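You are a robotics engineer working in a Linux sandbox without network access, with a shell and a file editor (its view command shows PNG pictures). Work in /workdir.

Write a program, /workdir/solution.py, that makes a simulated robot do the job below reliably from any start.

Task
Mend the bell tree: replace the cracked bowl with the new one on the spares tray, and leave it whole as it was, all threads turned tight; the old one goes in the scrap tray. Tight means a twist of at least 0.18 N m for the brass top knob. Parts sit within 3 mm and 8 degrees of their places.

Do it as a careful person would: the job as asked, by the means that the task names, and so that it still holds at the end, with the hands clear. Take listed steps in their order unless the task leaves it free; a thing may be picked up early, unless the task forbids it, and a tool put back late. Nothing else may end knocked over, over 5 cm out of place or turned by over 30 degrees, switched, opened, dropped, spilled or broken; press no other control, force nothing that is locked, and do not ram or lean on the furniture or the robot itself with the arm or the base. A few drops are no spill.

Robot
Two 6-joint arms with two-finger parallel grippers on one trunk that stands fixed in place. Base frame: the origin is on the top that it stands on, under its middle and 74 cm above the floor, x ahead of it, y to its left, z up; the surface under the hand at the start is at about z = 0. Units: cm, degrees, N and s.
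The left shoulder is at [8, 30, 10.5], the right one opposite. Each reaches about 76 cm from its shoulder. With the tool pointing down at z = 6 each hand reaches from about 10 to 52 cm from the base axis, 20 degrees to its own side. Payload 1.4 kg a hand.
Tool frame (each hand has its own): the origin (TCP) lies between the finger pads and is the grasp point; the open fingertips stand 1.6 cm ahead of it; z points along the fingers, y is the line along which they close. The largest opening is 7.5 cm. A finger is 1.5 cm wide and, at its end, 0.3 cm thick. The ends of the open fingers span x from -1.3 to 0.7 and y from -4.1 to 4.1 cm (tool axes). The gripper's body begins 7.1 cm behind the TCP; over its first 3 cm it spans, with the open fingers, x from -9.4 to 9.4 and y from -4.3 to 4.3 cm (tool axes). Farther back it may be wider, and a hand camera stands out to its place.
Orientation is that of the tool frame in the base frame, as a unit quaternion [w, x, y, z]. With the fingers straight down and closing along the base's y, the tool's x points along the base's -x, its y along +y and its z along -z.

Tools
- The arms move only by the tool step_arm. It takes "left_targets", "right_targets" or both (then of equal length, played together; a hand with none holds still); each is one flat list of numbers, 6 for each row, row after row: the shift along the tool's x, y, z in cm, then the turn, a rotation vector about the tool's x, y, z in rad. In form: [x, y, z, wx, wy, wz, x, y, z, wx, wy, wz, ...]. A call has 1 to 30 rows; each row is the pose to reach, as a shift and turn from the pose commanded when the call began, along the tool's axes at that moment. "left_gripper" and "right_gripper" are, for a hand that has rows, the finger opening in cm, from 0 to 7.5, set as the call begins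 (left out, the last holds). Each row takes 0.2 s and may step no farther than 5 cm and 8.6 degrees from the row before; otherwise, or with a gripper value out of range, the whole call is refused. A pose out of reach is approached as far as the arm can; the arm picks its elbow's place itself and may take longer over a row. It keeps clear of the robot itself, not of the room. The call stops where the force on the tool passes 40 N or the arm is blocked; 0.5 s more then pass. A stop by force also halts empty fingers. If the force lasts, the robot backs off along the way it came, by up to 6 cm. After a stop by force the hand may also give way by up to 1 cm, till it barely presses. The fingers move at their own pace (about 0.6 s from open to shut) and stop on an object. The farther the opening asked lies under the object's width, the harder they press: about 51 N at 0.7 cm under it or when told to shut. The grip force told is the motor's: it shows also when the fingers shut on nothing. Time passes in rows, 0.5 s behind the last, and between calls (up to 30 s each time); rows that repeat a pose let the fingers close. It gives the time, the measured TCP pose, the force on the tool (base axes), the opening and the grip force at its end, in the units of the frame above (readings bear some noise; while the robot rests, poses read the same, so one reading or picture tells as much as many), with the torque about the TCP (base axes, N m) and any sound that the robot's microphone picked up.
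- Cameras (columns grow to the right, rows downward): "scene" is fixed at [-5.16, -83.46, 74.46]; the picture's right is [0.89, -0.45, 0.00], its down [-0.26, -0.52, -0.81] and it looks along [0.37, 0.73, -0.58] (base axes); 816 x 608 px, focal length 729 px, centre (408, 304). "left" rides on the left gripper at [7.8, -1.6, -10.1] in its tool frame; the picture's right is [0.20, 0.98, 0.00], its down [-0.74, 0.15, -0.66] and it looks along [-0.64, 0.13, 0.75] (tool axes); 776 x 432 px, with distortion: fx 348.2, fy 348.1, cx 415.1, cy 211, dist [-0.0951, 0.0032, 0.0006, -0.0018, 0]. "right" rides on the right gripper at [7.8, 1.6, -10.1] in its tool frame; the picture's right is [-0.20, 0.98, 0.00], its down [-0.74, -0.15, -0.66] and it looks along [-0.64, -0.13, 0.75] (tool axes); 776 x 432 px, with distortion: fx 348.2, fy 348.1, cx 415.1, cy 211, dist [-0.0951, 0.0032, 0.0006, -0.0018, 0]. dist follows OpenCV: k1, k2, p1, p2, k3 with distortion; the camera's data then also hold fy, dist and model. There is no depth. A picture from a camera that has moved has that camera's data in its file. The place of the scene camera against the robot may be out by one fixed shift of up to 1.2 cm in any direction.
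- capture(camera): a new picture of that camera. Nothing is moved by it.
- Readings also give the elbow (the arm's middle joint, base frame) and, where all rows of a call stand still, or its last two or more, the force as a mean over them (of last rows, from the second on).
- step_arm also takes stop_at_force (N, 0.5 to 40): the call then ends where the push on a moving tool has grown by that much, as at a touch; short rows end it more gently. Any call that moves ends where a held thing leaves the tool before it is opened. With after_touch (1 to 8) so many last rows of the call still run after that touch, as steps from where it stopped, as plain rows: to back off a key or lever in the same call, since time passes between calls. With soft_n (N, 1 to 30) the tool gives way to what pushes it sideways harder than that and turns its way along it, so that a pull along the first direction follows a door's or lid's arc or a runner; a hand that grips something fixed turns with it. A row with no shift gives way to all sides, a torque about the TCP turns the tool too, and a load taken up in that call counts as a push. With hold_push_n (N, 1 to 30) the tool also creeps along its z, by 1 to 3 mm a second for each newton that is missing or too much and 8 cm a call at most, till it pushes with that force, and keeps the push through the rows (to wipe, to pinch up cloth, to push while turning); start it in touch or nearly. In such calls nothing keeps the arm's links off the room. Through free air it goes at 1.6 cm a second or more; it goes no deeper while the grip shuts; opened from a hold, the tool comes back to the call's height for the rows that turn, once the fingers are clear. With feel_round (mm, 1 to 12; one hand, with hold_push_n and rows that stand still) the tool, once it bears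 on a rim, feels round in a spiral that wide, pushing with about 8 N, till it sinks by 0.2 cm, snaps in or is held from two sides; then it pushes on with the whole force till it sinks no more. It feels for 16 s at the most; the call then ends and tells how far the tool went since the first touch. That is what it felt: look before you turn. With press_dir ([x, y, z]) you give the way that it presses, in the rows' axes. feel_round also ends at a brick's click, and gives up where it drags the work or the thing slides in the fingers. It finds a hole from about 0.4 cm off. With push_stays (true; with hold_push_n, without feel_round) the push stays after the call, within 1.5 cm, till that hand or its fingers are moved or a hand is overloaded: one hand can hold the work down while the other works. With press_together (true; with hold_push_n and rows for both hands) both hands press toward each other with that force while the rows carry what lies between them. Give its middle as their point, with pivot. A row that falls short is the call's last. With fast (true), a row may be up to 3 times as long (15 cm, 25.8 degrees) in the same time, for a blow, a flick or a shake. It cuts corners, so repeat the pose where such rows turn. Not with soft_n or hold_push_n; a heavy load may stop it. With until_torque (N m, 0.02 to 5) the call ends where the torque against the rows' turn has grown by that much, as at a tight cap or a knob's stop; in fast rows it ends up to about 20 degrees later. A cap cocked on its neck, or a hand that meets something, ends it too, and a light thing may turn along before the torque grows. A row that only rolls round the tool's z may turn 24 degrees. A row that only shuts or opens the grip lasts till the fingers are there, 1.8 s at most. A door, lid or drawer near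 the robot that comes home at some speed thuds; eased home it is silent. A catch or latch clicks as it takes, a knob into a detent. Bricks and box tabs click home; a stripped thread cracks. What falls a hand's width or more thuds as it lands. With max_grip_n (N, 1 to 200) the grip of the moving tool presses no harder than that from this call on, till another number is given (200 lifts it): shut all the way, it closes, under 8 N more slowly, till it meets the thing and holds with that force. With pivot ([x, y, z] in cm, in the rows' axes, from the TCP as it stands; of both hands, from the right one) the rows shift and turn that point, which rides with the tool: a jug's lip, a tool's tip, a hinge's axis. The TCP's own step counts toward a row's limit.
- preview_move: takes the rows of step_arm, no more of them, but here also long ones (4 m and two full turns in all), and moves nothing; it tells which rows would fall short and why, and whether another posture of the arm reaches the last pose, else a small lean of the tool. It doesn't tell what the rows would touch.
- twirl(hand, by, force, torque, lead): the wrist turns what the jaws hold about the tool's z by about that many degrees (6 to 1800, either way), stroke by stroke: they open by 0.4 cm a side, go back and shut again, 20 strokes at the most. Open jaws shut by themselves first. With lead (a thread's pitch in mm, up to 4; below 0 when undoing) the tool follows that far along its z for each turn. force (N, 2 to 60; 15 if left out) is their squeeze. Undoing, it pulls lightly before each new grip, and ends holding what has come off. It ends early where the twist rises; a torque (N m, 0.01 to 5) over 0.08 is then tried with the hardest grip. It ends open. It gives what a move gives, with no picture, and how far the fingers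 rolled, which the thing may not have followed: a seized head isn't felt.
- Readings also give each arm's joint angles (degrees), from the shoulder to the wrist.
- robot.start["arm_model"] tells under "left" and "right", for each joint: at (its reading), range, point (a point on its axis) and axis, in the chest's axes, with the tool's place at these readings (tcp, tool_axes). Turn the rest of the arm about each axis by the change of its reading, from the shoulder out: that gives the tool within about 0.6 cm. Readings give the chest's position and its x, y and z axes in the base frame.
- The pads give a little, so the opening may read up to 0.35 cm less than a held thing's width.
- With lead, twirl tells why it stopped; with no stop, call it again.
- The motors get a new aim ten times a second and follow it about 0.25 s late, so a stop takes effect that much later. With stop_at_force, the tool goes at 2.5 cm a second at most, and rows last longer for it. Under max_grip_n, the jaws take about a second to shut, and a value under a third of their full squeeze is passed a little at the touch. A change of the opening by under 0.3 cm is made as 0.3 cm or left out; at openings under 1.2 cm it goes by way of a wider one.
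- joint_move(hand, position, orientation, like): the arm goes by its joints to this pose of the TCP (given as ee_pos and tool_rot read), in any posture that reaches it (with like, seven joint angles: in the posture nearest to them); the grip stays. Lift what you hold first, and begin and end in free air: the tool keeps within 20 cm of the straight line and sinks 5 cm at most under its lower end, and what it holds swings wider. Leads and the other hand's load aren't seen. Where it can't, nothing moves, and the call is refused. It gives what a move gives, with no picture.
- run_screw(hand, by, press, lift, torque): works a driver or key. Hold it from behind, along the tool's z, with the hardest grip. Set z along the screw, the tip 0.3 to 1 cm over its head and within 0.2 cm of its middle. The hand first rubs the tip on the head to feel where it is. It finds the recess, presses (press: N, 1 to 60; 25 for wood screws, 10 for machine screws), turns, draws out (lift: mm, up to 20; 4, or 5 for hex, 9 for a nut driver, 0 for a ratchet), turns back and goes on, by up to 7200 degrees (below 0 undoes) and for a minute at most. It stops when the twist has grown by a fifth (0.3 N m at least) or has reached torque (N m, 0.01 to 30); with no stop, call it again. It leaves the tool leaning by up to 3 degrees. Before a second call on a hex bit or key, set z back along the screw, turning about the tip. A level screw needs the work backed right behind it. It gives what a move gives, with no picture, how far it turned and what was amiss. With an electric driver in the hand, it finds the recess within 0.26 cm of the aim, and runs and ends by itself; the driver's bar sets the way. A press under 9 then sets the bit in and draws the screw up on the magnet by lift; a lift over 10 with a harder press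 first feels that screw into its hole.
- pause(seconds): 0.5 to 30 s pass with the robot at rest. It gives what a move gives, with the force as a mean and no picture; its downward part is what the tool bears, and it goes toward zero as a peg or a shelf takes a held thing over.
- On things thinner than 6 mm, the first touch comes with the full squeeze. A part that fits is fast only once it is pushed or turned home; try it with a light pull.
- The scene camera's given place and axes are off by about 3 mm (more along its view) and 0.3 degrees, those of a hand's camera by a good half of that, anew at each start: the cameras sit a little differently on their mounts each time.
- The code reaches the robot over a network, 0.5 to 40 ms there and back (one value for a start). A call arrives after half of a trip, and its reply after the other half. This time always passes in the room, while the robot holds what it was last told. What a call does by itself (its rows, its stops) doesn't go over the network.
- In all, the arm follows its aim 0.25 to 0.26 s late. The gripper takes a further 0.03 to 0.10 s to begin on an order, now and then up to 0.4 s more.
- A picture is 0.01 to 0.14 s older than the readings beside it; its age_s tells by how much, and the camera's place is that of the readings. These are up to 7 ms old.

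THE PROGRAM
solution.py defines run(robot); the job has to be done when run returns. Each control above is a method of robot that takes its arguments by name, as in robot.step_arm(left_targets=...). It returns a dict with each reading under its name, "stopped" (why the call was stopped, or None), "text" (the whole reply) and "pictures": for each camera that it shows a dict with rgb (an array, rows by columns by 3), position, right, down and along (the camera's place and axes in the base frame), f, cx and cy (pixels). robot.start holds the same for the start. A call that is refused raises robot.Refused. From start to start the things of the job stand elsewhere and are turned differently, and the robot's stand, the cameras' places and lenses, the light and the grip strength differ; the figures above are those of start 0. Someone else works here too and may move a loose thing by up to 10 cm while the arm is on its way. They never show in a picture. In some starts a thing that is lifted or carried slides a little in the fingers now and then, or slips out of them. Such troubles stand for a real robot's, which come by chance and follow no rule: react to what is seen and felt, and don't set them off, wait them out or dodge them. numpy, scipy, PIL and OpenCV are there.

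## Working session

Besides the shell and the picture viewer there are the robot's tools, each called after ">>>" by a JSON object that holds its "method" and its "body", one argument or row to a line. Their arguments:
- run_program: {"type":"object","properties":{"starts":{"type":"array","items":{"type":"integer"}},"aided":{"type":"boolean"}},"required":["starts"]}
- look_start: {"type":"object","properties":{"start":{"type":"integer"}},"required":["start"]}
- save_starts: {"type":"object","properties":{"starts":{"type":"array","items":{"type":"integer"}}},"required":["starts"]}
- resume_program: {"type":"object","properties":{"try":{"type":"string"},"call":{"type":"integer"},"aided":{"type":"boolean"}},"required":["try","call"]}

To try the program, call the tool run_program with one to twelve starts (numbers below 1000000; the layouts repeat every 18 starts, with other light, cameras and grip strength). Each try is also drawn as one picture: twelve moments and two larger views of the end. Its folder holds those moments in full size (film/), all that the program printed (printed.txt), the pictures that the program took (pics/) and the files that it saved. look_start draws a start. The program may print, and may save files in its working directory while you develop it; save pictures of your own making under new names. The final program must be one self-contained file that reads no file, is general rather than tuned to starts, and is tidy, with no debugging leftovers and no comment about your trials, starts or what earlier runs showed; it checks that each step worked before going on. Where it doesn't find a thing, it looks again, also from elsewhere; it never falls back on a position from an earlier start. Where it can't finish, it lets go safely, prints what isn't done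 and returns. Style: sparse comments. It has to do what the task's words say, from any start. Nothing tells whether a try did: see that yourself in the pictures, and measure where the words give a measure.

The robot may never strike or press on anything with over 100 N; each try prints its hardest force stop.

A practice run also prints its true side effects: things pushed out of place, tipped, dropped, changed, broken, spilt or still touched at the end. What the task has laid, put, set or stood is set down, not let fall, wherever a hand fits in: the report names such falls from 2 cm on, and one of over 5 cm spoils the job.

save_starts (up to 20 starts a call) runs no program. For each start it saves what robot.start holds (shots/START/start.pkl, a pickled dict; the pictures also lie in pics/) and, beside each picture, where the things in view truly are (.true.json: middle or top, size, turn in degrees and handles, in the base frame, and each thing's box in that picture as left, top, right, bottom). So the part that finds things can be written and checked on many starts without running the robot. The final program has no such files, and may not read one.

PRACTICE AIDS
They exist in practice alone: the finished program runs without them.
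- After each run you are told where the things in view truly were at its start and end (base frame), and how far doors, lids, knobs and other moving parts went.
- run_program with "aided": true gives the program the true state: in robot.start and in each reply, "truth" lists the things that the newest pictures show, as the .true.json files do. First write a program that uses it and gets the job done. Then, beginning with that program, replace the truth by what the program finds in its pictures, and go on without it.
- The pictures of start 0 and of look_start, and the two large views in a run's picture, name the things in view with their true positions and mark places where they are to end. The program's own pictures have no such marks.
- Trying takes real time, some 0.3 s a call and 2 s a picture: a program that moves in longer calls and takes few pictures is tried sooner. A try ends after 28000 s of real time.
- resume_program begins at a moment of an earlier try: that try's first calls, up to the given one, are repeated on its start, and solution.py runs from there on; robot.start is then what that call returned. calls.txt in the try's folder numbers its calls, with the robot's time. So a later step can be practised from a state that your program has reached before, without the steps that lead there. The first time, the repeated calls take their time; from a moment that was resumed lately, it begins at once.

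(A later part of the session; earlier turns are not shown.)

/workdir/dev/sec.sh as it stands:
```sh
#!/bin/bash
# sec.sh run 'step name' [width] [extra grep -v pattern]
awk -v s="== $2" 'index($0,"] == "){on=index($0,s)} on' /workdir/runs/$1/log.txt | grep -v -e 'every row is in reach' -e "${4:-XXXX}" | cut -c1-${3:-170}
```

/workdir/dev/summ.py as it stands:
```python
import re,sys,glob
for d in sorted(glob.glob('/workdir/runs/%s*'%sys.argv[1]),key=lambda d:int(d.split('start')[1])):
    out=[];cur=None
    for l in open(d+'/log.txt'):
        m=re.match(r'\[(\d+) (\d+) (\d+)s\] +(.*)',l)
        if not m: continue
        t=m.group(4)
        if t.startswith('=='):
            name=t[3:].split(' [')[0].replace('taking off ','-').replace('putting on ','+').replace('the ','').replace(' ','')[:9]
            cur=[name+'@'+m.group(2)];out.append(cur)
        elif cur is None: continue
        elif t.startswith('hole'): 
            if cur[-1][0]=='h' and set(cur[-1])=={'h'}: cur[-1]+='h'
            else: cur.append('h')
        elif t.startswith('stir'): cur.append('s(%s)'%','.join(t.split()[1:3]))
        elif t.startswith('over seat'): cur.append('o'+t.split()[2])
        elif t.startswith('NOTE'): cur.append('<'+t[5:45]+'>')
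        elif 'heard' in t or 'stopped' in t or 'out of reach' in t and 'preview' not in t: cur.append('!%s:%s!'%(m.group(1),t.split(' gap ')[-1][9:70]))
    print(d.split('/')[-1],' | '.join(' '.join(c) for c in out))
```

```bash
cd /workdir/dev; python3 summ.py 020 | sed -E 's/ \| [-+][a-z0-9]+@[0-9]+( h+ o-?[0-9.]+)?( \|)/\2/g; s/!([0-9]+): ?stopped in row [0-9]+ \(left hand\): the torque[^!]*!//' | cut -c1-500; ./sec.sh 020_start78 'taking off bowl 6' 200 'preview' | sed -n '14,40p'; grep spots ../runs/020_start78/log.txt | cut -c1-400
```

```text
020_start69 lookingjo@0 | -collar@188 | -spacer6@229 | -spacer5@274 | scrapping@296 | +spacer5@351 hh o0.14 | +spacer6@409 hh o0.11 | +collar@467 hh o0.15 | +knob@494 hh s(0.25,0.35) o0.12  <twist 0.21 0.06> <twist 0.34 1.2> <twist 0.25 1.27> | end@757
020_start70 lookingjo@0 | -collar@186 | -spacer6@233 | -spacer5@281 | scrapping@304 | +spacer5@362 hh o0.01 | +spacer6@419 hh o0.2 | +collar@475 hh o0.19 | +knob@503 hh o0.18  <twist 0.18 0.15> <twist 0.33 1.26> | end@749
020_start74 lookingjo@0 | -collar@185 | -spacer6@231 | -spacer5@274 | scrapping@296 | +spacer5@346 hhh s(0.25,0.76) s(0.5,0.77) o7.27 hh s(0.25,0.89) s(0.25,0.58) o0.27 | +spacer6@422 hh o0.13 | +collar@478 hh o0.27 | +knob@503 hh o0.12  <twist 0.25 0.32> <twist 0.33 1.23> | end@733
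020_start75 lookingjo@0 | -collar@187 | -spacer6@231 | -spacer5@273 | scrapping@294 | +newbowl@316 <lead left [24.86 31.81  0.  ]> <lies [ 0.01 -0.01  1.  ] [('bowl', 4.8, > hhhh o-0.03 | +bowl5@415 hh o-0.06 | +bowl6@468 hh o-0.02 | +knob@522 hhh o-0.01  <twist 0.26 0.66> <twist 0.36 1.27> | end@752
020_start76 lookingjo@0 | -collar@179 | -spacer6@220 | -spacer5@264 | scrapping@286 | +spacer5@341 hh o0.1 | +spacer6@396 hh s(0.25,0.67) s(0.5,0.65) o0.09 | +collar@455 hh o0.09 | +knob@480 hh o0.12  <twist 0.24 0.41> <twist 0.31 1.23> | end@719
020_start78 lookingjo@0 | -collar@190 | end@256
020_start79 lookingjo@0 | -collar@175 | -spacer6@217 | -spacer5@262 | scrapping@284 | +spacer5@336 hh o0.08 | +spacer6@393 <lead left [41.16 37.62  0.  ]> hh s(0.25,0.59) s(0.25,0.74) o0.14 | +collar@465 hh o0.07 | +knob@490 hh o0.12  <twist 0.26 0.51> <twist 0.34 1.29> | end@722
020_start80 lookingjo@0 | -collar@189 | -spacer6@236 | -spacer5@283 | scrapping@305 !247:stopped in row 5 (right hand): the held thing left the tool; ! <lost ['  File "solution.py", line 1206, > | +spacer5@376 hh o0.03 | +spacer6@433 hh o0.13 | +collar@491 hh o0.27 | +knob@518 <lead left [17.34 64.06  0.  ]> hh o0.09  <twist 0.19 0.1> <twist 0.43 1.38> | end@782
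020_start82 lookingjo@0 | -collar@188 | -spacer6@231 | -spacer5@274 | scrapping@296 | +spacer5@350 hh o0.11 | +spacer6@406 hh o0.11 | +collar@461 hh s(0.25,0.64) o0.1 | +knob@491 hh o0.09  <twist 0.24 0.36> <twist 0.32 1.25> | end@734
020_start83 lookingjo@0 | -collar@187 <clings> | -spacer6@239 | -spacer5@283 | scrapping@306 | +spacer5@363 hh o0.23 | +spacer6@420 hh o0.26 | +collar@479 hh o0.24 | +knob@505 hh o0.11  <twist 0.26 0.39> <twist 0.3 1.26> | end@758
020_start84 lookingjo@0 | -collar@197 | -spacer6@240 | -spacer5@286 | scrapping@308 | +spacer5@361 hh o0.09 | +spacer6@418 hh o0.04 | +bowl6@444 hh s(0.25,0.38) o0.01 | +knob@506 hh o0.08  <twist 0.29 0.47> <twist 0.37 1.3> | end@749
020_start85 lookingjo@0 | -collar@187 | -spacer6@231 | -bowl5@254 !188:stopped in row 2 (left hand): the held thing left the tool; t! <lost ['  File "solution.py", line 1203, > | scrapping@310 !246:stopped in row 2 (right hand): the held thing left the tool; ! <lost ['  File "solution.py", line 1203, > | +spacer5@379 hh s(0.25,0.9) s(0.5,0.89) o6.13 hh o0.29 | +spacer6@446 hh s(0.25,0.71) s(0.25,0.88) s(0.5,0.85) o0.29 | +collar@509 hh o0.26 | +knob@533 hh s(0.25,0.65) o0.14  <twist 0.23 0.54> <
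[165 230 1062s]   fit came [26.79  7.83 16.82] [0. 0.] score 0.0 hue 0.0 sup -99.0
[166 232 1066s]     mv l [26.88  8.18 23.11] err [-0.09  0.16 -0.11] [0.1 0.2 0. ] F [-0.6  2.5 -4.1] Tz 0.0 gap 3.78 27.5
[169 235 1075s]     mv l [51.47 21.99  5.81] err [-0.09 -0.18  0.13] [-0. -0. -0.] F [2.3 0.3 3.2] Tz -0.03 gap 3.78 27.6
[170 235 1076s]   shot 34 left taking off bowl 6
[170 235 1076s]   fit held [51.88 21.76  4.04] [0.  0.2] score 0.79 hue 0.86 sup 44.74
[173 238 1083s]     mv l [43.04 39.23  5.81] err [ 0.02 -0.1   0.03] [ 0.2  0.3 -0.2] F [-0.2  1.3  3. ] Tz -0.03 gap 3.78 27.9
[174 238 1084s]   shot 35 left taking off bowl 6
[174 238 1084s]   fit held [43.55 39.24  3.93] [0.4 0. ] score 0.81 hue 0.84 sup 47.19
[177 240 1089s]     mv l [33.77 41.78  5.81] err [-0.16 -0.29  0.08] [ 0.   0.4 -0.4] F [ 2.  -0.4  2.2] Tz -0.03 gap 3.78 27.3
[178 240 1090s]   shot 36 left taking off bowl 6
[178 240 1090s]   fit held [34.06 41.72  3.99] [0.5 0.2] score 0.82 hue 0.81 sup 48.37
[181 242 1095s]     mv l [35.88 34.2   5.81] err [-0.12 -0.05  0.2 ] [-0.3  0.4  0.2] F [0.4 2.8 3.5] Tz -0.08 gap 3.78 27.8
[182 242 1096s]   shot 37 left taking off bowl 6
[182 242 1096s]   fit held [36.25 34.25  4.12] [0.4 0.5] score 0.82 hue 0.85 sup 48.48
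[185 244 1101s]     mv l [40.31 46.72  5.81] err [-0.05 -0.04 -0.18] [ 0.1  0.1 -0.2] F [ 0.8 -0.9  4.6] Tz 0.09 gap 3.74 25.6
[186 244 1103s]   shot 38 left taking off bowl 6
[186 244 1103s]   fit held [40.67 46.93  3.6 ] [-0.7 -0.4] score 0.82 hue 0.84 sup 49.05
[189 247 1109s]     mv l [52.14 31.61  5.81] err [-0.25 -0.05  0.06] [-0.2  0.3  0. ] F [9.4 0.6 2.5] Tz -0.01 gap 3.74 26.1
[190 247 1110s]   shot 39 left taking off bowl 6
[190 247 1110s]   fit held [52.35 31.6   3.89] [-0.7  0.2] score 0.81 hue 0.91 sup 47.09
[193 250 1117s]     mv l [36.08 53.49  5.81] err [-0.2  -0.06  0.12] [-0.2  0.3  0. ] F [1.7 0.6 1.3] Tz 0.0 gap 3.74 26.2
[194 250 1118s]   shot 40 left taking off bowl 6
[194 250 1118s]   fit held [36.21 53.71  3.89] [-0.4 -0.1] score 0.82 hue 0.82 sup 49.12
[197 252 1123s]     mv l [50.8  41.16  5.81] err [-0.17  0.    0.11] [-0.1  0.   0.1] F [-3.5 -1.2 -2.8] Tz 0.07 gap 3.74 26.2
[198 252 1124s]   shot 41 left taking off bowl 6
[198 252 1125s]   fit held [51.07 41.33  3.93] [-1.   0.1] score 0.81 hue 0.87 sup 47.8
[201 254 1129s]     mv l [47.5  50.23  5.81] err [-0.02 -0.17  0.08] [ 0.   0.1 -0.2] F [-4.3 -2.  -0.4] Tz -0.02 gap 3.74 25.9
[50 46 91s] spots [36.22 34.24  0.  ] [43.94 23.31  0.  ] [34.1  41.92  0.  ] [44.5  31.34  0.  ] [43.38 39.31  0.  ] [51.81 21.93  0.  ] [40.62 46.88  0.  ] [52.49 31.62  0.  ] [36.36 53.7   0.  ] [51.14 41.25  0.  ] [47.81 50.38  0.  ] [42.66 58.63  0.  ]
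```

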